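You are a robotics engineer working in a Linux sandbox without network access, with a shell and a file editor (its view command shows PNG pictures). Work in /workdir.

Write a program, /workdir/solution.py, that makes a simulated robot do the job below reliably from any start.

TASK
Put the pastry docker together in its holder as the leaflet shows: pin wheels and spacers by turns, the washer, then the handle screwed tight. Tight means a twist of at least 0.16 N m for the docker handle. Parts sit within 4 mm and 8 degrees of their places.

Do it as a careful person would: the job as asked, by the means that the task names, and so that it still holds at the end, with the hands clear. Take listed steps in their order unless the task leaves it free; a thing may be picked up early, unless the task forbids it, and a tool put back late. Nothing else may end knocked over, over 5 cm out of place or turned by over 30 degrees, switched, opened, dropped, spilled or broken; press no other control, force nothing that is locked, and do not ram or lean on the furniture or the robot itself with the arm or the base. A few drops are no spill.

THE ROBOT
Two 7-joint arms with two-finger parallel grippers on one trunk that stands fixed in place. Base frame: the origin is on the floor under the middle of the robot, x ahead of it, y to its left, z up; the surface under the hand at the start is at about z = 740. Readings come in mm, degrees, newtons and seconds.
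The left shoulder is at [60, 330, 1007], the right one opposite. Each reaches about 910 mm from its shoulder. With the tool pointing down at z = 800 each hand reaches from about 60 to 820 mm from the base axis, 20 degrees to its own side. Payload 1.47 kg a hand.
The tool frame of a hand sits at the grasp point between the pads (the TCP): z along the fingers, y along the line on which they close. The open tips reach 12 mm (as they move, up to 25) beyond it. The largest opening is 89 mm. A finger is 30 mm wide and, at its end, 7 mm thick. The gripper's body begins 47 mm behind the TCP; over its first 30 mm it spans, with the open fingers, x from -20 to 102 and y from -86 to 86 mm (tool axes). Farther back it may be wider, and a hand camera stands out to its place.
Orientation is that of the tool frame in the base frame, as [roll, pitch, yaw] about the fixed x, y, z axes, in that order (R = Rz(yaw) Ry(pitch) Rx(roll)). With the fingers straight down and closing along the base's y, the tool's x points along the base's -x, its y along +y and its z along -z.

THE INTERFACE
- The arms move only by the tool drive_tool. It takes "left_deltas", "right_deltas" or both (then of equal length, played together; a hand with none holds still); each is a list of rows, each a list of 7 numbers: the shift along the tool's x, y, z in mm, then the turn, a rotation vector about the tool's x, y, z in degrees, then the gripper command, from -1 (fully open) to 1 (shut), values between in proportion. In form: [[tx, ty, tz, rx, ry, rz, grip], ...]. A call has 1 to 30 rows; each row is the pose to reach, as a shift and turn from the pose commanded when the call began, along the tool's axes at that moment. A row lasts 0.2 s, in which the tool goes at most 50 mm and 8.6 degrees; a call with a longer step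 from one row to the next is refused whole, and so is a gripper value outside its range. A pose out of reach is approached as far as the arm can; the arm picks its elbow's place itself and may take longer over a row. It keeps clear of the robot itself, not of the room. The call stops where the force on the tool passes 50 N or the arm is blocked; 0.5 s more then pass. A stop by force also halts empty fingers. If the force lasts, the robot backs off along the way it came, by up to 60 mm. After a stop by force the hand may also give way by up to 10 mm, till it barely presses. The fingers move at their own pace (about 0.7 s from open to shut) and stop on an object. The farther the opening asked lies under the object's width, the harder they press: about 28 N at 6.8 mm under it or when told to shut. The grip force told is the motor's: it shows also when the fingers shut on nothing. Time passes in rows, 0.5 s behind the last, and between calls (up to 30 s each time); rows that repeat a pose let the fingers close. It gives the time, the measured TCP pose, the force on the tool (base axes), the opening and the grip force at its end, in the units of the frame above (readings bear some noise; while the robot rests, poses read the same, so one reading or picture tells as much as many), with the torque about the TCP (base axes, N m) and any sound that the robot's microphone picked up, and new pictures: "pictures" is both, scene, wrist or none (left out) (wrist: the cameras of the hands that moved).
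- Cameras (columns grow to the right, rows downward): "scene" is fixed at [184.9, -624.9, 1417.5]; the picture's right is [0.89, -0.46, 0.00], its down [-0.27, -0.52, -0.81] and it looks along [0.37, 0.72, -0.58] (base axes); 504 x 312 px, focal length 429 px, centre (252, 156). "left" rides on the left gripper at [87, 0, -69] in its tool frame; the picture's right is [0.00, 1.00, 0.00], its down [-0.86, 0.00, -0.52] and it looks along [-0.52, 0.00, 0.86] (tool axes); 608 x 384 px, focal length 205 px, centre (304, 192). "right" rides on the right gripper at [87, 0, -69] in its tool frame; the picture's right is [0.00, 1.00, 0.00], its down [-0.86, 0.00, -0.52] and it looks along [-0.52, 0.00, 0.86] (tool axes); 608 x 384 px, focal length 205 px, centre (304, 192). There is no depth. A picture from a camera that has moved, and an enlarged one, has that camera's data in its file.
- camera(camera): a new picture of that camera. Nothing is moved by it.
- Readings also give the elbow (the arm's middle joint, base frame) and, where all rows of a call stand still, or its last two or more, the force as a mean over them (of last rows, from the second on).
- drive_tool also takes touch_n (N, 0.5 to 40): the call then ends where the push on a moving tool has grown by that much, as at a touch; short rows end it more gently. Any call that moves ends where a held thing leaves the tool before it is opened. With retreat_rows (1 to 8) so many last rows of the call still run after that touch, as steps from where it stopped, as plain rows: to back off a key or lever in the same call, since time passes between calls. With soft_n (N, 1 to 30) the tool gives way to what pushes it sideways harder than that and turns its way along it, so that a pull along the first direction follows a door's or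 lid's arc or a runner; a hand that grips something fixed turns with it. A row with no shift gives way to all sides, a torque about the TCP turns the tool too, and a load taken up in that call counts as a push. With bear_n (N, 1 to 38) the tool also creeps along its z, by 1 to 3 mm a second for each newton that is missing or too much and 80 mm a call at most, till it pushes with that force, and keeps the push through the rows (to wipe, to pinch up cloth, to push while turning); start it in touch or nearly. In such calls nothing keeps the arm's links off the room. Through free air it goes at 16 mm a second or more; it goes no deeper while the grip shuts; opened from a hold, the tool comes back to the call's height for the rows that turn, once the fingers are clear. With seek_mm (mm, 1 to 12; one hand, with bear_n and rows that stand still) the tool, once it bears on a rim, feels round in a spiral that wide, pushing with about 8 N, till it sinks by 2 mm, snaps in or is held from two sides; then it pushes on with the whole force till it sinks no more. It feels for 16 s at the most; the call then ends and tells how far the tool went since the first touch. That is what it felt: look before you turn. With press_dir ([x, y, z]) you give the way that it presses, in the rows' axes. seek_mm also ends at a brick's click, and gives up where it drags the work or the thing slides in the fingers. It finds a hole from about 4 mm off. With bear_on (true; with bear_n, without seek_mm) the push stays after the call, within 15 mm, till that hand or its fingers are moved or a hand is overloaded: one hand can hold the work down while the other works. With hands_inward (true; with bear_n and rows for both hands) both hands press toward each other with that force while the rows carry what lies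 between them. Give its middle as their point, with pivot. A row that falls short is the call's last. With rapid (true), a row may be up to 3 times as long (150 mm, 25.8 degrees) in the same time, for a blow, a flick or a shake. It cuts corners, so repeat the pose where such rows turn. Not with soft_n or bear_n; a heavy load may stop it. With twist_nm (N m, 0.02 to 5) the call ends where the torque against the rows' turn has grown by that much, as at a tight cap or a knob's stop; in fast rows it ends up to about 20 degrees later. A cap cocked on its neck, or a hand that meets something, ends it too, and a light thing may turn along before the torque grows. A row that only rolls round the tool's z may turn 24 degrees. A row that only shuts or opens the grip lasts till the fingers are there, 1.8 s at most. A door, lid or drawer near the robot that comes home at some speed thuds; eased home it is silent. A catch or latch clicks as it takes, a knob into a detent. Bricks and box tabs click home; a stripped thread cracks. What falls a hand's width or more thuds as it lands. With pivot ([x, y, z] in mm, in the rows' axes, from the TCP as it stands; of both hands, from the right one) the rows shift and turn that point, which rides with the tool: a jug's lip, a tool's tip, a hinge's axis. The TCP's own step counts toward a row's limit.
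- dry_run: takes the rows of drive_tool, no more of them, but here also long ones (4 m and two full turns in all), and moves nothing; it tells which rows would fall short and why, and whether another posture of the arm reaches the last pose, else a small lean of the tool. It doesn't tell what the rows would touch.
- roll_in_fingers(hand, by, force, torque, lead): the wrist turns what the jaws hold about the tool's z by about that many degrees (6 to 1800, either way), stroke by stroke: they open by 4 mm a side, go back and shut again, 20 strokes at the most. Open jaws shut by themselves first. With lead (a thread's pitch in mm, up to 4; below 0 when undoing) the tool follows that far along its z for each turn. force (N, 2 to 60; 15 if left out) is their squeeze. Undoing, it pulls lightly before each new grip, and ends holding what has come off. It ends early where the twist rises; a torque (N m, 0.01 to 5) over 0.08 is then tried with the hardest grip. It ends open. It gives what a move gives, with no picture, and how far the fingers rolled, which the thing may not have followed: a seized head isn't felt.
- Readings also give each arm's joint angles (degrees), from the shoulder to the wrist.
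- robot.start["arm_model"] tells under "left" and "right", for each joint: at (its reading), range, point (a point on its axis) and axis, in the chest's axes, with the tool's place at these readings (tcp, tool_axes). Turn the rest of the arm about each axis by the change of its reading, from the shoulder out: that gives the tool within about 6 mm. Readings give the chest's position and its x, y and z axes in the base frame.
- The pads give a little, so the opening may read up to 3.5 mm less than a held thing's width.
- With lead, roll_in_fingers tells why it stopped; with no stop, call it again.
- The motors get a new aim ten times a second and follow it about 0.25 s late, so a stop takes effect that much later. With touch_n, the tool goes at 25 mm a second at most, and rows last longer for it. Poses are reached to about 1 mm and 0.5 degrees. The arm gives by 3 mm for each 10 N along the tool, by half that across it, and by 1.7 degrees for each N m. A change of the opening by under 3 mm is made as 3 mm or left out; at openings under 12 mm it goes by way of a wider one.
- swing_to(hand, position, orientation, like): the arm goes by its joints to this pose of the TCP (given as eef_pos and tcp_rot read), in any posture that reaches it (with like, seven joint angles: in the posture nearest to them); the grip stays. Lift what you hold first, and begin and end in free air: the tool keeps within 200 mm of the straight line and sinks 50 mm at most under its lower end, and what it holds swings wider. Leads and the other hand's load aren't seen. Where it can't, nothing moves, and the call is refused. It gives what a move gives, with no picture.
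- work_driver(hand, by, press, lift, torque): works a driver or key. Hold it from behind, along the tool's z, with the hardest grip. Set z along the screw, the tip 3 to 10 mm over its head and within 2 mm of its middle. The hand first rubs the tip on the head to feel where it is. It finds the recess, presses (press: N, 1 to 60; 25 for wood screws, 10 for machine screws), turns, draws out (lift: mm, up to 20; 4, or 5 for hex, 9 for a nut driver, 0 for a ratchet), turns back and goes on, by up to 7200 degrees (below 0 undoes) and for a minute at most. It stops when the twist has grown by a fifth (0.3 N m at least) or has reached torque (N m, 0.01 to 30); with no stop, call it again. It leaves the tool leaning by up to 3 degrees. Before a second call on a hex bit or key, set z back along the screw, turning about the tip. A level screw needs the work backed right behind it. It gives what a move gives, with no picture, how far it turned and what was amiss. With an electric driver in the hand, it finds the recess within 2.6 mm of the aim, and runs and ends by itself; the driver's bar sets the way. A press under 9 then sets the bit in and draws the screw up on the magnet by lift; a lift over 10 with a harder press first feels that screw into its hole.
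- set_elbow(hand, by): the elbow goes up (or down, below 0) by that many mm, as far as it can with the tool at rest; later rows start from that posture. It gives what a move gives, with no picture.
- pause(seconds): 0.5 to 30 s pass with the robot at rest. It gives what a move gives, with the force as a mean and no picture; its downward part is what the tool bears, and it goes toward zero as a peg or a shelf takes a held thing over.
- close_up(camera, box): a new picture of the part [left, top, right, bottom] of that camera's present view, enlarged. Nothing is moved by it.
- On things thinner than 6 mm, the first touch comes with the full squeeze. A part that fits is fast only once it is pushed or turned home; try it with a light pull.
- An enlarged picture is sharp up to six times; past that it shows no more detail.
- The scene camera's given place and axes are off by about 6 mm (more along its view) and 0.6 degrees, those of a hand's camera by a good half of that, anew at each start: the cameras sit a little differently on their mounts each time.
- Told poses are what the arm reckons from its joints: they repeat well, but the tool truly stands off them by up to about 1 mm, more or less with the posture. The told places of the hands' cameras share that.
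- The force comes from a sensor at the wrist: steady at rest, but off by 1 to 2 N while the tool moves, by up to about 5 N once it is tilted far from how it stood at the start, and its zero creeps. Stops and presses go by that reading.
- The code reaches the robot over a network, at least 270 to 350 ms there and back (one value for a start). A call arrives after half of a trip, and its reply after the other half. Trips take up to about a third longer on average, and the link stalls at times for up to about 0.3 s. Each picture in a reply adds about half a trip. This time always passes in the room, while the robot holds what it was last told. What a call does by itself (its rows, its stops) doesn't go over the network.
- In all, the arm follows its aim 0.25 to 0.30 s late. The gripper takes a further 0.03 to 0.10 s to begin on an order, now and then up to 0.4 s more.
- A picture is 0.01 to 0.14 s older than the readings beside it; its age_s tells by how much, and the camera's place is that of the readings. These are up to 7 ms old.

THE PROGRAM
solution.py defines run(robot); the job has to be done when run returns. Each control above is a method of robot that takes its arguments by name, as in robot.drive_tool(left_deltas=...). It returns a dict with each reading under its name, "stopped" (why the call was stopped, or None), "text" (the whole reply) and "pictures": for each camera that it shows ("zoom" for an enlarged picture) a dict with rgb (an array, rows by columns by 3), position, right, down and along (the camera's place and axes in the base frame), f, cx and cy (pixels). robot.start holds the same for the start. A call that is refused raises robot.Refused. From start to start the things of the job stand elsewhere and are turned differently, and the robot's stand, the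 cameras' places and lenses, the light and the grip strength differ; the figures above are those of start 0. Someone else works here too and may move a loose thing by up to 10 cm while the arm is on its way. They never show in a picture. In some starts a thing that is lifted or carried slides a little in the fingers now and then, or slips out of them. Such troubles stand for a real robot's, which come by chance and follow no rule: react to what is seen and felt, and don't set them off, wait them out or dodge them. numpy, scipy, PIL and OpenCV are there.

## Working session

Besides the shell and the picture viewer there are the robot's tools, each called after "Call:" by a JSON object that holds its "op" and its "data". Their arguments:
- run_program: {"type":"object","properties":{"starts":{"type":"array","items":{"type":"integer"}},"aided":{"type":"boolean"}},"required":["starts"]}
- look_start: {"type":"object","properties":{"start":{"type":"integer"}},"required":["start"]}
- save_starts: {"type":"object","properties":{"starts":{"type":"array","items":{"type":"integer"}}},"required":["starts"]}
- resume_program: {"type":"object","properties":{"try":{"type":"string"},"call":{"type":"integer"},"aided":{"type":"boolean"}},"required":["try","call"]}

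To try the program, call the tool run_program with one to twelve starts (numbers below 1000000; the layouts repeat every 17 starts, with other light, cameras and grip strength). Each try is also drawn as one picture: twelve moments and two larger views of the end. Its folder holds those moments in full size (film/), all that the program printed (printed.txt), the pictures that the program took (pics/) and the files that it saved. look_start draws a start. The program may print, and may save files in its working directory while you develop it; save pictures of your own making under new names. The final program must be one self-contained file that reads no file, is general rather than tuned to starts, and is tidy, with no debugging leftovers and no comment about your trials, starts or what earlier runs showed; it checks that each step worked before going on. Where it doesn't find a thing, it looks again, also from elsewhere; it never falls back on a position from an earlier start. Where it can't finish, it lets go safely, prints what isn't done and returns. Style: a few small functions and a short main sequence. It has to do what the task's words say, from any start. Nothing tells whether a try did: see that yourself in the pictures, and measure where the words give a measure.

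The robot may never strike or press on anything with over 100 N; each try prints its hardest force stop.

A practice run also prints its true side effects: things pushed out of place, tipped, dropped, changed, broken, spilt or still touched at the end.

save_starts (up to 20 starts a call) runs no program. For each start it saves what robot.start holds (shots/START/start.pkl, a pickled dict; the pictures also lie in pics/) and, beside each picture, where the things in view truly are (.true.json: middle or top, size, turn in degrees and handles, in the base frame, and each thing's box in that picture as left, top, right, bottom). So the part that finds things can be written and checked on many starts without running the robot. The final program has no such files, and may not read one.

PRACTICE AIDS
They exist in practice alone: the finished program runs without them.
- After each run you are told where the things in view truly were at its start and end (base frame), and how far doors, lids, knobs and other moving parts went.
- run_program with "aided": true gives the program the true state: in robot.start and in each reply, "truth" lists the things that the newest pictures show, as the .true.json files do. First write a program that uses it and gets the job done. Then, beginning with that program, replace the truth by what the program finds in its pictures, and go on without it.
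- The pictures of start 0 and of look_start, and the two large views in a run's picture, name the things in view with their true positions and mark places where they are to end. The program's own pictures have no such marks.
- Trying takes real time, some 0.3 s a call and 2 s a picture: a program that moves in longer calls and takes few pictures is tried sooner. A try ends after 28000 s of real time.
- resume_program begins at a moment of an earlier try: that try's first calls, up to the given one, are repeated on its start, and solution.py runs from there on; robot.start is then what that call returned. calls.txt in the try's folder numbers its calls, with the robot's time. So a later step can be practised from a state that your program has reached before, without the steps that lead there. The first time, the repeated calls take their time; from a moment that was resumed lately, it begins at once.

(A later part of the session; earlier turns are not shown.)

View /workdir/v/m.png

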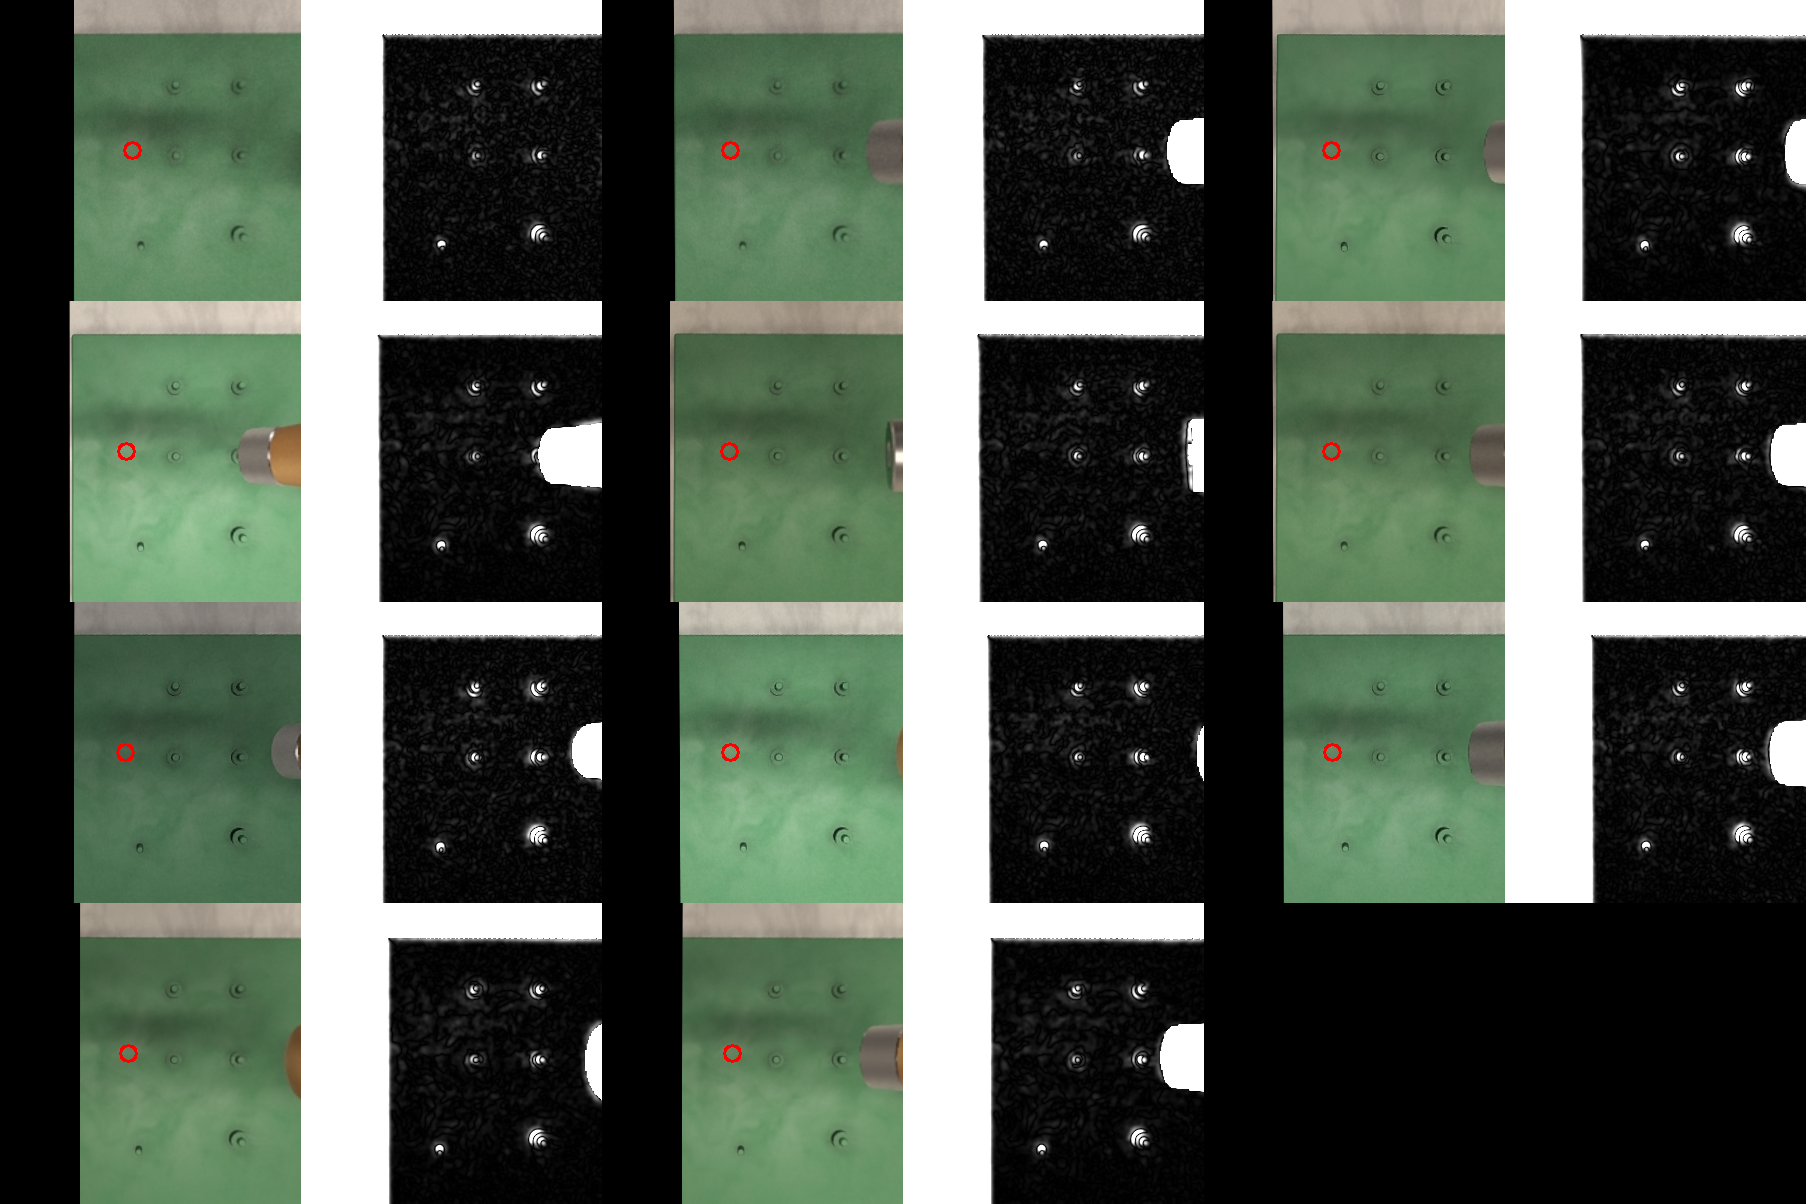

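Call:
{"op": "run_program", "data": {"starts": [35,38,40,41,42,43,44,45,47,48,49,50], "aided": true}}

```text
start 35: the program ran to its end; ended at 609 s after 294 calls; force stops 0; side effects: none; picture: runs/010_start35/film.png
truly, at the start (base frame, mm): pin wheel middle [675.0, 245.0, 767.0], turned -90.0 degrees; spacer middle [505.0, -80.0, 764.0], turned -90.0 degrees; pin wheel middle [675.0, 145.0, 767.0], turned -83.0 degrees; spacer middle [505.0, -145.0, 764.0], turned -90.0 degrees; pin wheel middle [585.0, 245.0, 767.0], turned -76.0 degrees; spacer middle [575.0, -80.0, 764.0], turned -90.0 degrees; pin wheel middle [585.0, 145.0, 767.0], turned -69.0 degrees; spacer middle [575.0, -145.0, 764.0], turned -90.0 degrees; pin wheel middle [502.0, 195.0, 767.0], turned -62.0 degrees; brass washer middle [655.0, -80.0, 764.0], turned -90.0 degrees; docker handle middle [700.0, -137.0, 768.0], turned 76.0 degrees; docker axle middle [590.0, 30.0, 844.0], turned -90.0 degrees; green prep board middle [590.0, 30.0, 770.0], turned -90.0 degrees
truly, at the end (base frame, mm): pin wheel middle [591.0, 29.0, 891.0], turned -89.0 degrees; pin wheel middle [591.0, 29.0, 832.0], turned -92.0 degrees; pin wheel middle [591.0, 29.0, 911.0], turned -74.0 degrees; pin wheel middle [590.0, 29.0, 852.0], turned -66.0 degrees; spacer middle [590.0, 29.0, 901.0], turned -89.0 degrees; pin wheel middle [590.0, 29.0, 871.0], turned -59.0 degrees; brass washer middle [591.0, 29.0, 917.0], turned -88.0 degrees; docker handle middle [590.0, 30.0, 957.0], turned -23.0 degrees; docker axle middle [590.0, 30.0, 844.0], turned -89.0 degrees
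700.5 -137.9  770.8] tilt 88.5 az 167 match 0.64 err [ 0.5 -0.9  2.8] truetilt 89
[244 412s]   plan right (np.float64(346.57039508517096), -50, 0)
[251 430s]   take True [ 681.9 -132.   784.7] gap 27.6 handle [ 699.8 -137.   768.1] tilt 88.8 az 167 match 0.67 err [-0.2  0.   0.1] truetilt 89
[252 432s]   pick True gap 27.6
[253 432s]   inspect True gap 27.6 handle [ 700.4 -136.1  793.4] tilt 89.6 az 168 match 0.50 err [-0.6 -0.1  0.4] truetilt 89 [-0.1  0.3 24.8]
[253 432s]   put_on False [ 682.  -131.6  809.3]
[256 439s]   spot [ -20. -222. -177.]
[257 439s]   inspect True gap 27.6 handle [ 571.6 -110.3  949.3] tilt 41.6 az 90 match 0.49 err [ 0.6 -0.3  0.3] truetilt 38 [-0.9 -0.3 25.2]
[260 445s]   inspect True gap 27.6 handle [ 570.8 -192.   813.4] tilt 2.5 az 78 match 0.48 err [-0.2  2.   0.4] truetilt 3 [-1.4  0.1 26.4]
[262 450s]     drive_tool right [570.8, -210.7, 810.6] gap 27.6 ['stopped in row 12 (right hand): the force on the tool changed by as much as was asked; the commanded pose now ']
[264 453s]   set_down [ 570.3 -252.9  853.8]
[270 460s]   recognise handle [ 568.6 -180.2  766. ] -> handle [ 571.7 -190.1  793.7] tilt 0.4 az 137 match 0.64 err [ 1.7 -1.1  2.7] truetilt 0
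[270 460s]   plan right (270, 0, 0)
[277 476s]   take True [ 570.4 -189.5  804.2] gap 27.1 handle [ 570.9 -189.8  791.6] tilt 0.6 az -173 match 0.65 err [ 0.9 -0.8  0.6] truetilt 0
[278 478s]   pick True gap 27.1
[279 478s]   inspect True gap 27.1 handle [ 570.7 -189.7  816.7] tilt 0.9 az 179 match 0.51 err [-0.3 -0.7 -0.3] truetilt 0 [ 0.6  0.4 12.6]
[282 484s]   inspect True gap 27.1 handle [589.9  36.6 986.2] tilt 0.3 az 142 match 0.49 err [-0.1 -0.4  0.2] truetilt 0 [ 0.2  0.6 13. ]
[283 484s]   axle True axle [590.7  29.4 932. ] tilt 1.6 az -95 match 0.62 err [ 0.7 -0.6 88. ] truetilt 0
[286 491s]     drive_tool right [591.7, 29.4, 974.4] gap 27.1 ['stopped in row 11 (right hand): the force on the tool changed by as much as was asked; the commanded pose now ']
[286 491s]   put_on True [591.7  29.4 974.4]
[287 552s]     roll_in_fingers right [591.9, 28.2, 970.8] gap 40.8 ['fingers rolled: 930.0', 'strokes: 6']
[288 599s]     roll_in_fingers right [591.5, 28.6, 969.2] gap 41.3 ['fingers rolled: 505.0', 'strokes: 5', 'stopped: the twist at the wrist rose to the torque asked for']
[290 603s]   screw True
[292 605s]   on_axle True handle [591.1  29.2 957.6] tilt 0.7 az 138 match 0.66 err [ 1.1 -0.8  0.6] truetilt 0
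The pastry docker is put together and its handle is tight.

start 38: the program ran to its end; ended at 618 s after 292 calls; force stops 0; side effects: none; picture: runs/010_start38/film.png
truly, at the start (base frame, mm): pin wheel middle [675.0, 195.0, 767.0], turned -90.0 degrees; spacer middle [505.0, -130.0, 764.0], turned -90.0 degrees; pin wheel middle [675.0, 95.0, 767.0], turned -83.0 degrees; spacer middle [505.0, -195.0, 764.0], turned -90.0 degrees; pin wheel middle [585.0, 195.0, 767.0], turned -76.0 degrees; spacer middle [575.0, -130.0, 764.0], turned -90.0 degrees; pin wheel middle [585.0, 95.0, 767.0], turned -69.0 degrees; spacer middle [575.0, -195.0, 764.0], turned -90.0 degrees; pin wheel middle [502.0, 145.0, 767.0], turned -62.0 degrees; brass washer middle [655.0, -130.0, 764.0], turned -90.0 degrees; docker handle middle [722.0, -220.0, 768.0], turned 70.0 degrees; docker axle middle [590.0, -20.0, 844.0], turned -90.0 degrees; green prep board middle [590.0, -20.0, 770.0], turned -90.0 degrees
truly, at the end (base frame, mm): pin wheel middle [590.0, -20.0, 832.0], turned -89.0 degrees; pin wheel middle [590.0, -20.0, 871.0], turned -82.0 degrees; pin wheel middle [590.0, -20.0, 911.0], turned -73.0 degrees; pin wheel middle [590.0, -20.0, 891.0], turned -67.0 degrees; spacer middle [590.0, -20.0, 901.0], turned -81.0 degrees; pin wheel middle [590.0, -20.0, 852.0], turned -63.0 degrees; brass washer middle [590.0, -20.0, 917.0], turned -104.0 degrees; docker handle middle [590.0, -20.0, 957.0], turned -24.0 degrees; docker axle middle [590.0, -20.0, 844.0], turned -89.0 degrees
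 handle [ 722.4 -220.5  770.1] tilt 88.7 az 161 match 0.66 err [ 0.4 -0.5  2.1] truetilt 88
[242 415s]   plan right (np.float64(340.6489763412626), -50, 0)
[249 433s]   take True [ 705.  -213.   784.2] gap 27.6 handle [ 722.7 -219.3  768.4] tilt 89.4 az 161 match 0.66 err [0.7 0.7 0.4] truetilt 88
[250 435s]   pick True gap 27.6
[251 435s]   inspect True gap 27.6 handle [ 722.3 -219.2  793.7] tilt 90.7 az 161 match 0.53 err [0.3 0.8 0.7] truetilt 88 [-0.  -0.2 24. ]
[251 435s]   put_on False [ 704.9 -213.2  809.1]
[254 442s]   spot [ -20. -224. -177.]
[255 442s]   inspect True gap 27.6 handle [ 571.6 -158.9  951.9] tilt 41.3 az 91 match 0.48 err [ 0.6  1.1 -0.1] truetilt 39 [-1.1 -0.3 24.3]
[258 448s]   inspect True gap 27.6 handle [ 570.7 -245.9  812.3] tilt 0.2 az -174 match 0.47 err [0.7 0.1 0.3] truetilt 0 [ 0.2 -0.2 23.4]
[260 454s]     drive_tool right [571.3, -261.4, 809.7] gap 27.6 ['stopped in row 11 (right hand): the force on the tool changed by as much as was asked; the commanded pose now ']
[262 458s]   set_down [ 571.7 -300.4  855.1]
[268 465s]   recognise handle [ 567.9 -236.9  766. ] -> handle [ 571.3 -246.3  793.6] tilt 0.9 az 92 match 0.66 err [ 1.3 -1.3  2.6] truetilt 0
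[268 465s]   plan right (270, 0, 0)
[275 483s]   take True [ 571.1 -245.8  804.2] gap 27.2 handle [ 570.6 -245.3  791.7] tilt 0.5 az 123 match 0.64 err [ 0.6 -0.3  0.7] truetilt 0
[276 485s]   pick True gap 27.2
[277 485s]   inspect True gap 27.2 handle [ 570.9 -245.2  817.6] tilt 0.6 az 140 match 0.52 err [ 0.9 -0.2  0.6] truetilt 0 [-0.6 -0.1 12.2]
[280 491s]   inspect True gap 27.2 handle [590.9 -11.5 987.6] tilt 0.3 az 163 match 0.49 err [0.9 0.5 0.6] truetilt 1 [-0.8 -0.1 12.1]
[281 491s]   axle True axle [591.1 -19.9 932. ] tilt 1.4 az -68 match 0.63 err [ 1.1  0.1 88. ] truetilt 0
[284 499s]     drive_tool right [591.0, -20.6, 974.5] gap 27.2 ['stopped in row 11 (right hand): the force on the tool changed by as much as was asked; the commanded pose now ']
[284 499s]   put_on True [591.  -20.6 974.5]
[285 560s]     roll_in_fingers right [591.7, -21.2, 972.0] gap 40.8 ['fingers rolled: 940.0', 'strokes: 6']
[286 607s]     roll_in_fingers right [590.3, -19.8, 968.9] gap 40.4 ['fingers rolled: 495.0', 'strokes: 5', 'stopped: the twist at the wrist rose to the torque asked for']
[288 611s]   screw True
[290 613s]   on_axle True handle [590.6 -20.4 956.7] tilt 0.8 az 106 match 0.65 err [ 0.6 -0.4 -0.3] truetilt 0
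The pastry docker is put together and its handle is tight.

start 40: the program ran to its end; ended at 612 s after 292 calls; force stops 0; side effects: none; picture: runs/010_start40/film.png
truly, at the start (base frame, mm): pin wheel middle [675.0, 195.0, 767.0], turned -90.0 degrees; spacer middle [505.0, -130.0, 764.0], turned -90.0 degrees; pin wheel middle [675.0, 95.0, 767.0], turned -83.0 degrees; spacer middle [505.0, -195.0, 764.0], turned -90.0 degrees; pin wheel middle [585.0, 195.0, 767.0], turned -76.0 degrees; spacer middle [575.0, -130.0, 764.0], turned -90.0 degrees; pin wheel middle [585.0, 95.0, 767.0], turned -69.0 degrees; spacer middle [575.0, -195.0, 764.0], turned -90.0 degrees; pin wheel middle [502.0, 145.0, 767.0], turned -62.0 degrees; brass washer middle [655.0, -130.0, 764.0], turned -90.0 degrees; docker handle middle [744.0, -188.0, 764.0], turned 71.0 degrees; docker axle middle [590.0, -20.0, 844.0], turned -90.0 degrees; green prep board middle [590.0, -20.0, 770.0], turned -90.0 degrees
truly, at the end (base frame, mm): pin wheel middle [591.0, -20.0, 891.0], turned -91.0 degrees; pin wheel middle [590.0, -20.0, 832.0], turned -82.0 degrees; pin wheel middle [591.0, -20.0, 911.0], turned -76.0 degrees; pin wheel middle [591.0, -20.0, 871.0], turned -71.0 degrees; spacer middle [591.0, -20.0, 901.0], turned -90.0 degrees; pin wheel middle [591.0, -20.0, 852.0], turned -62.0 degrees; brass washer middle [591.0, -20.0, 917.0], turned -91.0 degrees; docker handle middle [590.0, -20.0, 957.0], turned -24.0 degrees; docker axle middle [590.0, -20.0, 844.0], turned -91.0 degrees
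743.2 -188.7  766.8] tilt 69.5 az 170 match 0.68 err [-0.8 -0.7  2.8] truetilt 70
[242 412s]   plan right (np.float64(349.59169444950817), -50, 0)
[249 433s]   take True [ 719.6 -182.9  784.6] gap 27.6 handle [ 743.9 -187.8  763.3] tilt 70.0 az 170 match 0.66 err [-0.1  0.2 -0.7] truetilt 70
[250 435s]   pick True gap 27.6
[251 435s]   inspect True gap 27.6 handle [ 744.1 -188.7  787.9] tilt 70.1 az 170 match 0.55 err [ 0.1 -0.7 -0.1] truetilt 70 [ 0.   0.9 32.6]
[251 435s]   put_on False [ 719.7 -183.2  808.9]
[254 442s]   spot [ -20. -223. -177.]
[255 442s]   inspect True gap 27.6 handle [ 571.6 -160.1  941.4] tilt 20.7 az 92 match 0.49 err [-0.4 -0.1 -0.6] truetilt 20 [-0.2  0.1 32.9]
[258 447s]   inspect True gap 27.6 handle [ 570.7 -245.7  814. ] tilt 0.6 az -75 match 0.57 err [-0.3  0.3 -0. ] truetilt 1 [ 0.4  0.5 32.9]
[260 453s]     drive_tool right [572.0, -255.9, 822.1] gap 27.6 ['stopped in row 12 (right hand): the force on the tool changed by as much as was asked; the commanded pose now ']
[262 456s]   set_down [ 572.1 -277.3  878.8]
[268 462s]   recognise handle [ 569.4 -236.3  766. ] -> handle [ 572.3 -246.3  793.6] tilt 0.5 az 86 match 0.64 err [ 1.3 -1.3  2.6] truetilt 0
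[268 462s]   plan right (270, 0, 0)
[275 479s]   take True [ 570.8 -245.   803.6] gap 27.2 handle [ 571.4 -245.2  791.2] tilt 0.3 az 130 match 0.63 err [ 0.4 -0.2  0.2] truetilt 0
[276 481s]   pick True gap 27.2
[277 481s]   inspect True gap 27.2 handle [ 571.2 -245.5  817. ] tilt 1.1 az 161 match 0.52 err [0.2 0.5 0. ] truetilt 1 [ 0.2  0.1 12.7]
[280 487s]   inspect True gap 27.2 handle [591.3 -12.8 988.6] tilt 0.2 az 127 match 0.49 err [ 0.3  0.2 -0.4] truetilt 0 [-0.2  0.9 12.6]
[281 487s]   axle True axle [590.1 -20.4 932. ] tilt 1.1 az -164 match 0.71 err [ 0.1 -0.4 88. ] truetilt 0
[284 495s]     drive_tool right [591.8, -20.6, 974.0] gap 27.2 ['stopped in row 12 (right hand): the force on the tool changed by as much as was asked; the commanded pose now ']
[284 495s]   put_on True [591.8 -20.6 974. ]
[285 556s]     roll_in_fingers right [593.3, -22.1, 969.7] gap 40.8 ['fingers rolled: 940.0', 'strokes: 6']
[286 601s]     roll_in_fingers right [594.1, -22.5, 966.9] gap 40.4 ['fingers rolled: 496.0', 'strokes: 5', 'stopped: the twist at the wrist rose to the torque asked for']
[288 605s]   screw True
[290 607s]   on_axle True handle [590.6 -18.9 956.1] tilt 1.1 az 104 match 0.62 err [ 0.6  1.1 -0.9] truetilt 0
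The pastry docker is put together and its handle is tight.

start 41: the program ran to its end; ended at 672 s after 323 calls; force stops 0; side effects: none; picture: runs/010_start41/film.png
truly, at the start (base frame, mm): pin wheel middle [725.0, 145.0, 767.0], turned -90.0 degrees; spacer middle [555.0, -180.0, 764.0], turned -90.0 degrees; pin wheel middle [725.0, 45.0, 767.0], turned -83.0 degrees; spacer middle [555.0, -245.0, 764.0], turned -90.0 degrees; pin wheel middle [635.0, 145.0, 767.0], turned -76.0 degrees; spacer middle [625.0, -180.0, 764.0], turned -90.0 degrees; pin wheel middle [635.0, 45.0, 767.0], turned -69.0 degrees; spacer middle [625.0, -245.0, 764.0], turned -90.0 degrees; pin wheel middle [552.0, 95.0, 767.0], turned -62.0 degrees; brass washer middle [705.0, -180.0, 764.0], turned -90.0 degrees; docker handle middle [658.0, -304.0, 768.0], turned -146.0 degrees; docker axle middle [640.0, -70.0, 844.0], turned -90.0 degrees; green prep board middle [640.0, -70.0, 770.0], turned -90.0 degrees
truly, at the end (base frame, mm): pin wheel middle [640.0, -70.0, 891.0], turned -91.0 degrees; pin wheel middle [640.0, -70.0, 852.0], turned -89.0 degrees; pin wheel middle [640.0, -70.0, 911.0], turned -77.0 degrees; pin wheel middle [640.0, -70.0, 832.0], turned -74.0 degrees; spacer middle [640.0, -71.0, 901.0], turned -90.0 degrees; pin wheel middle [640.0, -70.0, 871.0], turned -63.0 degrees; brass washer middle [640.0, -70.0, 917.0], turned -85.0 degrees; docker handle middle [640.0, -70.0, 957.0], turned -25.0 degrees; docker axle middle [640.0, -70.0, 844.0], turned -91.0 degrees
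.2 -298.5  769.8] tilt 88.5 az -89 match 0.61 err [ 1.2 -3.5  1.8] truetilt 89
[271 465s]   plan right (np.float64(90.60517363536187), -50, -16)
[279 488s]   take True [ 626.  -329.6  787.3] gap 28.1 handle [ 625.2 -295.5  771. ] tilt 89.3 az -89 match 0.68 err [ 2.2 -0.5  3. ] truetilt 89
[280 490s]   pick True gap 28.1
[281 490s]   inspect True gap 28.1 handle [ 625.9 -295.5  794.6] tilt 91.2 az -87 match 0.55 err [ 1.9 -1.5  2.6] truetilt 89 [ 9.2  0.8 36.9]
[281 490s]   put_on False [ 625.6 -329.7  811.3]
[285 501s]   spot [ -20. -225. -177.]
[286 501s]   inspect True gap 28.1 handle [ 620.2 -220.5  938.1] tilt 40.9 az 93 match 0.56 err [ 0.2 -1.5  2.1] truetilt 38 [ 9.5 -0.1 37.3]
[289 507s]   inspect True gap 28.1 handle [ 620.8 -296.3  813.3] tilt 1.5 az -85 match 0.53 err [ 0.8 -2.3  1.3] truetilt 3 [ 9.9  0.1 37.5]
[291 512s]     drive_tool right [622.8, -311.4, 827.3] gap 28.1 ['stopped in row 11 (right hand): the force on the tool changed by as much as was asked; the commanded pose now ']
[293 515s]   set_down [ 624.4 -350.   873. ]
[299 523s]   recognise handle [ 618.  -287.5  766. ] -> handle [ 621.6 -296.8  795.4] tilt 1.1 az 102 match 0.63 err [ 0.6 -3.8  4.4] truetilt 0
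[299 523s]   plan right (270, 0, 0)
[306 540s]   take True [ 621.1 -295.2  805.7] gap 27.2 handle [ 620.9 -294.5  793.2] tilt 0.8 az 111 match 0.59 err [-0.1 -1.5  2.2] truetilt 0
[307 542s]   pick True gap 27.2
[308 542s]   inspect True gap 27.2 handle [ 620.8 -294.   818.2] tilt 0.8 az 100 match 0.48 err [-0.2 -1.   2.2] truetilt 0 [-1.3  0.6 12.2]
[311 548s]   inspect True gap 27.2 handle [640.3 -63.8 986.2] tilt 0.4 az 128 match 0.46 err [ 0.3 -1.8  2.2] truetilt 0 [-1.3  1.2 12.4]
[312 548s]   axle True axle [640.4 -70.9 932. ] tilt 0.3 az 15 match 0.63 err [ 0.4 -0.9 88. ] truetilt 0
[315 555s]     drive_tool right [641.2, -72.6, 976.1] gap 27.2 ['stopped in row 10 (right hand): the force on the tool changed by as much as was asked; the commanded pose now ']
[315 555s]   put_on True [641.2 -72.6 976.1]
[316 615s]     roll_in_fingers right [643.7, -73.0, 972.3] gap 40.8 ['fingers rolled: 950.0', 'strokes: 6']
[317 661s]     roll_in_fingers right [641.4, -71.2, 968.6] gap 40.4 ['fingers rolled: 496.0', 'strokes: 5', 'stopped: the twist at the wrist rose to the torque asked for']
[319 665s]   screw True
[321 667s]   on_axle True handle [640.3 -72.4 957.7] tilt 1.1 az 107 match 0.65 err [ 0.3 -2.4  0.7] truetilt 0
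The pastry docker is put together and its handle is tight.

start 42: the program ran to its end; ended at 602 s after 292 calls; force stops 0; side effects: none; picture: runs/010_start42/film.png
truly, at the start (base frame, mm): pin wheel middle [675.0, 195.0, 767.0], turned -90.0 degrees; spacer middle [505.0, -130.0, 764.0], turned -90.0 degrees; pin wheel middle [675.0, 95.0, 767.0], turned -83.0 degrees; spacer middle [505.0, -195.0, 764.0], turned -90.0 degrees; pin wheel middle [585.0, 195.0, 767.0], turned -76.0 degrees; spacer middle [575.0, -130.0, 764.0], turned -90.0 degrees; pin wheel middle [585.0, 95.0, 767.0], turned -69.0 degrees; spacer middle [575.0, -195.0, 764.0], turned -90.0 degrees; pin wheel middle [502.0, 145.0, 767.0], turned -62.0 degrees; brass washer middle [655.0, -130.0, 764.0], turned -90.0 degrees; docker handle middle [718.0, -177.0, 768.0], turned 106.0 degrees; docker axle middle [590.0, -20.0, 844.0], turned -90.0 degrees; green prep board middle [590.0, -20.0, 770.0], turned -90.0 degrees
truly, at the end (base frame, mm): pin wheel middle [590.0, -20.0, 832.0], turned -93.0 degrees; pin wheel middle [590.0, -20.0, 891.0], turned -84.0 degrees; pin wheel middle [590.0, -20.0, 852.0], turned -70.0 degrees; pin wheel middle [590.0, -20.0, 911.0], turned -71.0 degrees; spacer middle [590.0, -20.0, 901.0], turned -94.0 degrees; pin wheel middle [590.0, -20.0, 871.0], turned -64.0 degrees; brass washer middle [590.0, -20.0, 917.0], turned -91.0 degrees; docker handle middle [590.0, -20.0, 957.0], turned -26.0 degrees; docker axle middle [590.0, -20.0, 844.0], turned -92.0 degrees
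] -> handle [ 716.6 -177.8  768.3] tilt 88.2 az -163 match 0.69 err [-1.4 -0.8  0.3] truetilt 88
[242 403s]   plan right (np.float64(16.94299845978307), -50, 0)
[249 423s]   take True [ 701.2 -182.1  784.7] gap 27.6 handle [ 718.4 -177.6  768.8] tilt 89.1 az -163 match 0.66 err [ 0.4 -0.6  0.8] truetilt 88
[250 425s]   pick True gap 27.6
[251 425s]   inspect True gap 27.6 handle [ 718.1 -177.9  793.5] tilt 90.9 az -162 match 0.54 err [0.1 0.1 0.5] truetilt 88 [-1.   0.4 23.8]
[251 425s]   put_on False [ 701.1 -182.6  809.6]
[254 432s]   spot [ -20. -224. -177.]
[255 432s]   inspect True gap 27.6 handle [ 570.8 -158.1  951.3] tilt 41.1 az 91 match 0.50 err [0.8 0.9 0.3] truetilt 38 [-2.2  0.6 24.3]
[258 438s]   inspect True gap 27.6 handle [ 570.4 -245.   813.5] tilt 0.3 az 121 match 0.52 err [0.4 0.  1.5] truetilt 3 [-1.8  0.3 24.3]
[260 444s]     drive_tool right [571.2, -262.5, 809.7] gap 27.6 ['stopped in row 11 (right hand): the force on the tool changed by as much as was asked; the commanded pose now ']
[262 447s]   set_down [ 572.  -301.9  855. ]
[268 454s]   recognise handle [ 564.1 -235.8  766. ] -> handle [ 569.1 -245.1  794.2] tilt 0.8 az 68 match 0.69 err [-0.9 -1.1  3.2] truetilt 0
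[268 454s]   plan right (270, 0, 0)
[275 471s]   take True [ 569.6 -245.3  805.5] gap 27.1 handle [ 570.  -244.2  792.1] tilt 0.4 az 52 match 0.66 err [-0.  -0.2  1.1] truetilt 0
[276 473s]   pick True gap 27.1
[277 473s]   inspect True gap 27.1 handle [ 569.6 -243.9  817.2] tilt 0.6 az 152 match 0.52 err [0.6 0.1 1.2] truetilt 1 [-1.1 -0.4 13.4]
[280 479s]   inspect True gap 27.1 handle [591.1 -10.8 991.9] tilt 1.0 az 91 match 0.51 err [0.1 0.2 0.9] truetilt 1 [-2.1 -0.2 10. ]
[281 479s]   axle True axle [590.2 -19.6 932. ] tilt 1.6 az -55 match 0.73 err [ 0.2  0.4 88. ] truetilt 0
[284 486s]     drive_tool right [590.1, -21.4, 972.1] gap 27.1 ['stopped in row 10 (right hand): the force on the tool changed by as much as was asked; the commanded pose now ']
[284 486s]   put_on True [590.1 -21.4 972.1]
[285 546s]     roll_in_fingers right [590.9, -21.3, 968.8] gap 40.8 ['fingers rolled: 940.0', 'strokes: 6']
[286 591s]     roll_in_fingers right [590.5, -20.9, 967.8] gap 40.4 ['fingers rolled: 497.0', 'strokes: 5', 'stopped: the twist at the wrist rose to the torque asked for']
[288 595s]   screw True
[290 597s]   on_axle True handle [590.2 -20.  957.1] tilt 0.6 az 67 match 0.71 err [ 0.2 -0.   0.1] truetilt 0
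The pastry docker is put together and its handle is tight.

start 43: the program ran to its end; ended at 777 s after 354 calls; force stops 0; side effects: none; picture: runs/010_start43/film.png
truly, at the start (base frame, mm): pin wheel middle [675.0, 95.0, 767.0], turned -90.0 degrees; spacer middle [505.0, -230.0, 764.0], turned -90.0 degrees; pin wheel middle [675.0, -5.0, 767.0], turned -83.0 degrees; spacer middle [505.0, -295.0, 764.0], turned -90.0 degrees; pin wheel middle [585.0, 95.0, 767.0], turned -76.0 degrees; spacer middle [575.0, -230.0, 764.0], turned -90.0 degrees; pin wheel middle [585.0, -5.0, 767.0], turned -69.0 degrees; spacer middle [575.0, -295.0, 764.0], turned -90.0 degrees; pin wheel middle [502.0, 45.0, 767.0], turned -62.0 degrees; brass washer middle [655.0, -230.0, 764.0], turned -90.0 degrees; docker handle middle [700.0, -351.0, 768.0], turned -173.0 degrees; docker axle middle [590.0, -120.0, 844.0], turned -90.0 degrees; green prep board middle [590.0, -120.0, 770.0], turned -90.0 degrees
truly, at the end (base frame, mm): pin wheel middle [590.0, -121.0, 891.0], turned -93.0 degrees; pin wheel middle [591.0, -120.0, 852.0], turned -84.0 degrees; pin wheel middle [590.0, -121.0, 911.0], turned -78.0 degrees; pin wheel middle [591.0, -120.0, 832.0], turned -76.0 degrees; spacer middle [590.0, -121.0, 901.0], turned -93.0 degrees; pin wheel middle [591.0, -120.0, 871.0], turned -63.0 degrees; brass washer middle [590.0, -121.0, 917.0], turned -94.0 degrees; docker handle middle [590.0, -120.0, 957.0], turned -31.0 degrees; docker axle middle [590.0, -120.0, 844.0], turned -93.0 degrees; green prep board middle [590.0, -120.0, 770.0], turned -90.0 degrees
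7 -351.9  768.7] tilt 87.7 az -83 match 0.58 err [-1.3  0.1  0.7] truetilt 89
[302 559s]   plan right (np.float64(96.83972567234994), -50, 0)
[310 585s]   take True [ 704.5 -368.6  783.5] gap 27.6 handle [ 700.2 -350.8  768.4] tilt 88.7 az -83 match 0.67 err [0.2 1.2 0.4] truetilt 89
[311 586s]   pick True gap 27.6
[312 586s]   inspect True gap 27.6 handle [ 703.6 -350.3  793.1] tilt 91.9 az -82 match 0.49 err [0.6 0.7 0.1] truetilt 89 [ 0.1  1.1 23.8]
[312 586s]   put_on False [ 704.8 -368.6  808.2]
[316 598s]   spot [ -20. -222. -177.]
[317 598s]   inspect True gap 27.6 handle [ 570.2 -260.2  950.3] tilt 41.6 az 92 match 0.48 err [-0.8  0.8 -0.7] truetilt 39 [-1.3 -0.1 24.7]
[320 606s]   inspect True gap 27.6 handle [ 569.3 -341.7  814. ] tilt 2.5 az 82 match 0.49 err [0.3 2.3 0. ] truetilt 3 [-1.8 -0.4 25.7]
[322 611s]     drive_tool right [569.3, -360.5, 809.7] gap 27.6 ['stopped in row 11 (right hand): the force on the tool changed by as much as was asked; the commanded pose now ']
[324 615s]   set_down [ 569.8 -401.8  852. ]
[330 623s]   recognise handle [ 564.8 -330.6  766. ] -> handle [ 568.4 -341.1  794.1] tilt 0.5 az 52 match 0.67 err [-0.6 -0.1  3.1] truetilt 0
[330 623s]   plan right (270, 0, 0)
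[337 641s]   take True [ 568.9 -340.9  803.8] gap 27.2 handle [ 568.6 -340.3  791. ] tilt 0.4 az 74 match 0.63 err [-0.4  0.7 -0. ] truetilt 0
[338 643s]   pick True gap 27.2
[339 643s]   inspect True gap 27.2 handle [ 569.  -340.3  815.7] tilt 0.5 az 131 match 0.47 err [-0.  -0.3 -0.3] truetilt 0 [-0.   0.1 13.1]
[342 648s]   inspect True gap 27.2 handle [ 589.2 -109.4  986.7] tilt 4.1 az 91 match 0.49 err [ 0.2  2.6 -2.3] truetilt 1 [-2.6  0.1 14.1]
[343 648s]   axle True axle [ 589.5 -120.6  932. ] tilt 0.5 az -68 match 0.68 err [-0.5 -0.6 88. ] truetilt 0
[346 656s]     drive_tool right [590.4, -124.6, 974.7] gap 27.2 ['stopped in row 11 (right hand): the force on the tool changed by as much as was asked; the commanded pose now ']
[346 656s]   put_on True [ 590.4 -124.6  974.7]
[347 717s]     roll_in_fingers right [590.4, -122.0, 971.5] gap 40.0 ['fingers rolled: 940.0', 'strokes: 6']
[348 766s]     roll_in_fingers right [592.1, -122.5, 969.6] gap 41.6 ['fingers rolled: 505.0', 'strokes: 5', 'stopped: the twist at the wrist rose to the torque asked for']
[350 770s]   screw True
[352 772s]   on_axle True handle [ 589.4 -119.1  954.8] tilt 3.0 az -87 match 0.47 err [-0.6  0.9 -2.2] truetilt 0
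The pastry docker is put together and its handle is tight.

start 44: the program ran to its end; ended at 658 s after 323 calls; force stops 0; side effects: none; picture: runs/010_start44/film.png
truly, at the start (base frame, mm): pin wheel middle [675.0, 145.0, 767.0], turned -90.0 degrees; spacer middle [505.0, -180.0, 764.0], turned -90.0 degrees; pin wheel middle [675.0, 45.0, 767.0], turned -83.0 degrees; spacer middle [505.0, -245.0, 764.0], turned -90.0 degrees; pin wheel middle [585.0, 145.0, 767.0], turned -76.0 degrees; spacer middle [575.0, -180.0, 764.0], turned -90.0 degrees; pin wheel middle [585.0, 45.0, 767.0], turned -69.0 degrees; spacer middle [574.0, -246.0, 764.0], turned -91.0 degrees; pin wheel middle [502.0, 95.0, 767.0], turned -62.0 degrees; brass washer middle [655.0, -180.0, 764.0], turned -90.0 degrees; docker handle middle [620.0, -243.0, 769.0], turned -111.0 degrees; docker axle middle [590.0, -70.0, 844.0], turned -90.0 degrees; green prep board middle [590.0, -70.0, 770.0], turned -90.0 degrees
truly, at the end (base frame, mm): pin wheel middle [590.0, -70.0, 832.0], turned -93.0 degrees; pin wheel middle [590.0, -70.0, 852.0], turned -86.0 degrees; pin wheel middle [590.0, -70.0, 891.0], turned -76.0 degrees; pin wheel middle [590.0, -70.0, 911.0], turned -69.0 degrees; spacer middle [590.0, -70.0, 901.0], turned 157.0 degrees; pin wheel middle [590.0, -70.0, 871.0], turned -61.0 degrees; brass washer middle [590.0, -70.0, 917.0], turned -90.0 degrees; docker handle middle [590.0, -70.0, 957.0], turned -68.0 degrees; docker axle middle [590.0, -70.0, 844.0], turned -91.0 degrees; green prep board middle [590.0, -70.0, 770.0], turned -90.0 degrees
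] -> handle [ 572.1 -286.8  768.5] tilt 92.9 az -90 match 0.57 err [ 0.1  2.2 -0.5] truetilt 93
[271 456s]   plan right (np.float64(89.6661033693396), -50, 0)
[279 478s]   take True [ 571.  -309.   784.4] gap 27.5 handle [ 571.1 -290.6  768.6] tilt 93.5 az -90 match 0.68 err [-0.9 -1.6 -0.4] truetilt 93
[280 480s]   pick True gap 27.5
[281 480s]   inspect True gap 27.5 handle [ 570.6 -290.9  793.3] tilt 94.9 az -90 match 0.56 err [-0.4 -1.9 -0.7] truetilt 93 [-0.  -0.2 24.3]
[281 480s]   put_on False [ 570.7 -309.4  809. ]
[285 490s]   spot [ -20. -222. -177.]
[286 490s]   inspect True gap 27.5 handle [ 570.8 -210.   949.9] tilt 45.3 az 91 match 0.52 err [-0.2  2.  -0.1] truetilt 43 [-0.3  0.1 24.3]
[289 496s]   inspect True gap 27.5 handle [ 569.  -290.3  813.7] tilt 1.5 az 67 match 0.47 err [-0.   1.7  1.7] truetilt 2 [-1.3  0.5 24.7]
[291 501s]     drive_tool right [569.7, -309.9, 810.1] gap 27.5 ['stopped in row 10 (right hand): the force on the tool changed by as much as was asked; the commanded pose now ']
[293 505s]   set_down [ 569.6 -353.9  851.2]
[299 512s]   recognise handle [ 566.2 -278.4  766. ] -> handle [ 569.6 -288.4  793.3] tilt 0.4 az 52 match 0.66 err [0.6 1.6 2.3] truetilt 0
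[299 512s]   plan right (270, 0, 0)
[306 528s]   take True [ 569.4 -289.1  803.8] gap 27.2 handle [ 569.4 -289.   791.5] tilt 0.4 az -102 match 0.63 err [0.4 1.  0.5] truetilt 0
[307 530s]   pick True gap 27.2
[308 530s]   inspect True gap 27.2 handle [ 569.5 -288.8  816.4] tilt 0.2 az -81 match 0.51 err [-0.5  1.2  0.4] truetilt 0 [ 0.2 -0.  12.6]
[311 536s]   inspect True gap 27.2 handle [590.7 -61.3 988.7] tilt 0.1 az -173 match 0.48 err [-0.3  1.7 -0.3] truetilt 0 [-0.3  0.2 12.1]
[312 536s]   axle True axle [590. -69. 932.] tilt 1.7 az -99 match 0.68 err [-0.  1. 88.] truetilt 0
[315 543s]     drive_tool right [590.7, -69.2, 973.7] gap 27.2 ['stopped in row 11 (right hand): the force on the tool changed by as much as was asked; the commanded pose now ']
[315 543s]   put_on True [590.7 -69.2 973.7]
[316 602s]     roll_in_fingers right [589.4, -69.8, 970.8] gap 40.8 ['fingers rolled: 940.0', 'strokes: 6']
[317 647s]     roll_in_fingers right [589.3, -70.3, 969.2] gap 40.8 ['fingers rolled: 498.0', 'strokes: 5', 'stopped: the twist at the wrist rose to the torque asked for']
[319 651s]   screw True
[321 653s]   on_axle True handle [591.  -69.3 957.8] tilt 0.0 az 146 match 0.67 err [1.  0.7 0.8] truetilt 0
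The pastry docker is put together and its handle is tight.

start 45: the program ran to its end; ended at 632 s after 295 calls; force stops 0; side effects: none; picture: runs/010_start45/film.png
truly, at the start (base frame, mm): pin wheel middle [675.0, 195.0, 767.0], turned -90.0 degrees; spacer middle [505.0, -130.0, 764.0], turned -90.0 degrees; pin wheel middle [675.0, 95.0, 767.0], turned -83.0 degrees; spacer middle [505.0, -195.0, 764.0], turned -90.0 degrees; pin wheel middle [585.0, 195.0, 767.0], turned -76.0 degrees; spacer middle [575.0, -130.0, 764.0], turned -90.0 degrees; pin wheel middle [585.0, 95.0, 767.0], turned -69.0 degrees; spacer middle [575.0, -195.0, 764.0], turned -90.0 degrees; pin wheel middle [502.0, 145.0, 767.0], turned -62.0 degrees; brass washer middle [655.0, -130.0, 764.0], turned -90.0 degrees; docker handle middle [685.0, -243.0, 768.0], turned 147.0 degrees; docker axle middle [590.0, -20.0, 844.0], turned -90.0 degrees
truly, at the end (base frame, mm): pin wheel middle [591.0, -21.0, 911.0], turned -89.0 degrees; pin wheel middle [591.0, -20.0, 871.0], turned -89.0 degrees; pin wheel middle [590.0, -20.0, 891.0], turned -74.0 degrees; pin wheel middle [590.0, -20.0, 832.0], turned -72.0 degrees; spacer middle [590.0, -20.0, 901.0], turned -78.0 degrees; pin wheel middle [590.0, -20.0, 852.0], turned -65.0 degrees; brass washer middle [590.0, -21.0, 917.0], turned -98.0 degrees; docker handle middle [590.0, -20.0, 957.0], turned -25.0 degrees; docker axle middle [590.0, -20.0, 844.0], turned -91.0 degrees
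-241.9  768. ] tilt 89.7 az -122 match 0.69 err [ 0.4  1.1 -0. ] truetilt 89
[245 423s]   plan right (np.float64(58.03392988630904), -50, 0)
[252 444s]   take True [ 675.4 -257.1  784. ] gap 27.6 handle [ 684.5 -241.4  768.7] tilt 88.8 az -122 match 0.71 err [-0.5  1.6  0.7] truetilt 89
[253 446s]   pick True gap 27.6
[254 446s]   inspect True gap 27.6 handle [ 685.5 -240.6  793.8] tilt 90.7 az -122 match 0.52 err [-0.5  1.4  0.8] truetilt 89 [ 1.3  0.2 24.3]
[254 446s]   put_on False [ 675.1 -257.   808.4]
[257 454s]   spot [ -20. -223. -177.]
[258 454s]   inspect True gap 27.6 handle [ 568.7 -159.8  949.3] tilt 40.8 az 91 match 0.49 err [-0.3  1.2  0.3] truetilt 38 [ 0.2  0.8 25.8]
[261 461s]   inspect True gap 27.6 handle [ 569.1 -242.7  813. ] tilt 0.9 az -78 match 0.47 err [-0.9  1.3  0. ] truetilt 3 [ 0.   1.3 25.6]
[263 467s]     drive_tool right [571.0, -259.5, 811.9] gap 27.6 ['stopped in row 11 (right hand): the force on the tool changed by as much as was asked; the commanded pose now ']
[265 470s]   set_down [ 570.9 -297.7  857.6]
[271 478s]   recognise handle [ 567.5 -233.9  766. ] -> handle [ 570.7 -244.1  794.1] tilt 0.4 az 107 match 0.68 err [ 0.7 -0.1  3.1] truetilt 0
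[271 478s]   plan right (270, 0, 0)
[278 496s]   take True [ 569.5 -243.   804.6] gap 27.2 handle [ 569.8 -243.1  791.6] tilt 0.3 az 165 match 0.67 err [-0.2  0.9  0.6] truetilt 0
[279 498s]   pick True gap 27.2
[280 498s]   inspect True gap 27.2 handle [ 569.2 -240.8  814.9] tilt 4.0 az 106 match 0.55 err [ 0.2  3.2 -1.1] truetilt 1 [-1.9  0.5 14.5]
[283 504s]   inspect True gap 27.2 handle [589.7 -13.1 988.5] tilt 0.3 az -99 match 0.49 err [-1.3  2.9 -1.5] truetilt 4 [-1.8  0.9 14.6]
[284 504s]   axle True axle [589.4 -19.8 932. ] tilt 1.3 az -153 match 0.71 err [-0.6  0.2 88. ] truetilt 0
[287 512s]     drive_tool right [590.8, -23.0, 975.0] gap 27.2 ['stopped in row 11 (right hand): the force on the tool changed by as much as was asked; the commanded pose now ']
[287 512s]   put_on True [590.8 -23.  975. ]
[288 574s]     roll_in_fingers right [592.4, -21.4, 971.3] gap 40.4 ['fingers rolled: 940.0', 'strokes: 6']
[289 621s]     roll_in_fingers right [593.4, -22.1, 967.6] gap 41.2 ['fingers rolled: 496.0', 'strokes: 5', 'stopped: the twist at the wrist rose to the torque asked for']
[291 625s]   screw True
[293 627s]   on_axle True handle [589.3 -19.7 957.1] tilt 0.5 az 120 match 0.69 err [-0.7  0.3  0.1] truetilt 0
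The pastry docker is put together and its handle is tight.

start 47: the program ran to its end; ended at 685 s after 336 calls; force stops 0; side effects: none; picture: runs/010_start47/film.png
truly, at the start (base frame, mm): pin wheel middle [675.0, 195.0, 767.0], turned -90.0 degrees; spacer middle [505.0, -130.0, 764.0], turned -90.0 degrees; pin wheel middle [675.0, 95.0, 767.0], turned -83.0 degrees; spacer middle [505.0, -195.0, 764.0], turned -90.0 degrees; pin wheel middle [585.0, 195.0, 767.0], turned -76.0 degrees; spacer middle [575.0, -130.0, 764.0], turned -90.0 degrees; pin wheel middle [585.0, 95.0, 767.0], turned -69.0 degrees; spacer middle [575.0, -195.0, 764.0], turned -90.0 degrees; pin wheel middle [502.0, 145.0, 767.0], turned -62.0 degrees; brass washer middle [655.0, -130.0, 764.0], turned -90.0 degrees; docker handle middle [626.0, -230.0, 768.0], turned -81.0 degrees; docker axle middle [590.0, -20.0, 844.0], turned -90.0 degrees; green prep board middle [590.0, -20.0, 770.0], turned -90.0 degrees
truly, at the end (base frame, mm): pin wheel middle [590.0, -21.0, 852.0], turned -98.0 degrees; pin wheel middle [591.0, -21.0, 891.0], turned -83.0 degrees; pin wheel middle [590.0, -21.0, 911.0], turned -73.0 degrees; pin wheel middle [590.0, -21.0, 871.0], turned -68.0 degrees; spacer middle [590.0, -21.0, 901.0], turned -92.0 degrees; pin wheel middle [590.0, -20.0, 832.0], turned -60.0 degrees; brass washer middle [590.0, -21.0, 917.0], turned -66.0 degrees; docker handle middle [590.0, -20.0, 957.0], turned -25.0 degrees; docker axle middle [590.0, -20.0, 844.0], turned -91.0 degrees
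2.9 -245.9  768.1] tilt 88.0 az -91 match 0.61 err [ 2.9 -2.9  0.1] truetilt 89
[284 477s]   plan right (np.float64(89.4680385121569), -50, 0)
[292 499s]   take True [ 569.7 -262.5  784.4] gap 27.6 handle [ 569.3 -244.   769.1] tilt 89.1 az -90 match 0.66 err [-0.7 -1.   1.1] truetilt 89
[293 501s]   pick True gap 27.6
[294 501s]   inspect True gap 27.6 handle [ 568.9 -243.5  792.1] tilt 94.2 az -90 match 0.52 err [-1.1 -0.5 -0.9] truetilt 89 [-1.3 -0.3 25.3]
[294 501s]   put_on False [ 569.3 -262.1  809.4]
[298 512s]   spot [ -20. -224. -177.]
[299 512s]   inspect True gap 27.6 handle [ 570.4 -160.2  949.9] tilt 42.5 az 91 match 0.52 err [ 0.4 -0.2 -0.1] truetilt 39 [-0.7 -0.3 24.9]
[302 518s]   inspect True gap 27.6 handle [ 569.4 -246.6  813.9] tilt 3.2 az -96 match 0.50 err [-0.6 -0.6  0.9] truetilt 4 [-0.3  0.8 24.7]
[304 523s]     drive_tool right [570.7, -262.3, 810.9] gap 27.6 ['stopped in row 11 (right hand): the force on the tool changed by as much as was asked; the commanded pose now ']
[306 526s]   set_down [ 571.4 -300.7  856.9]
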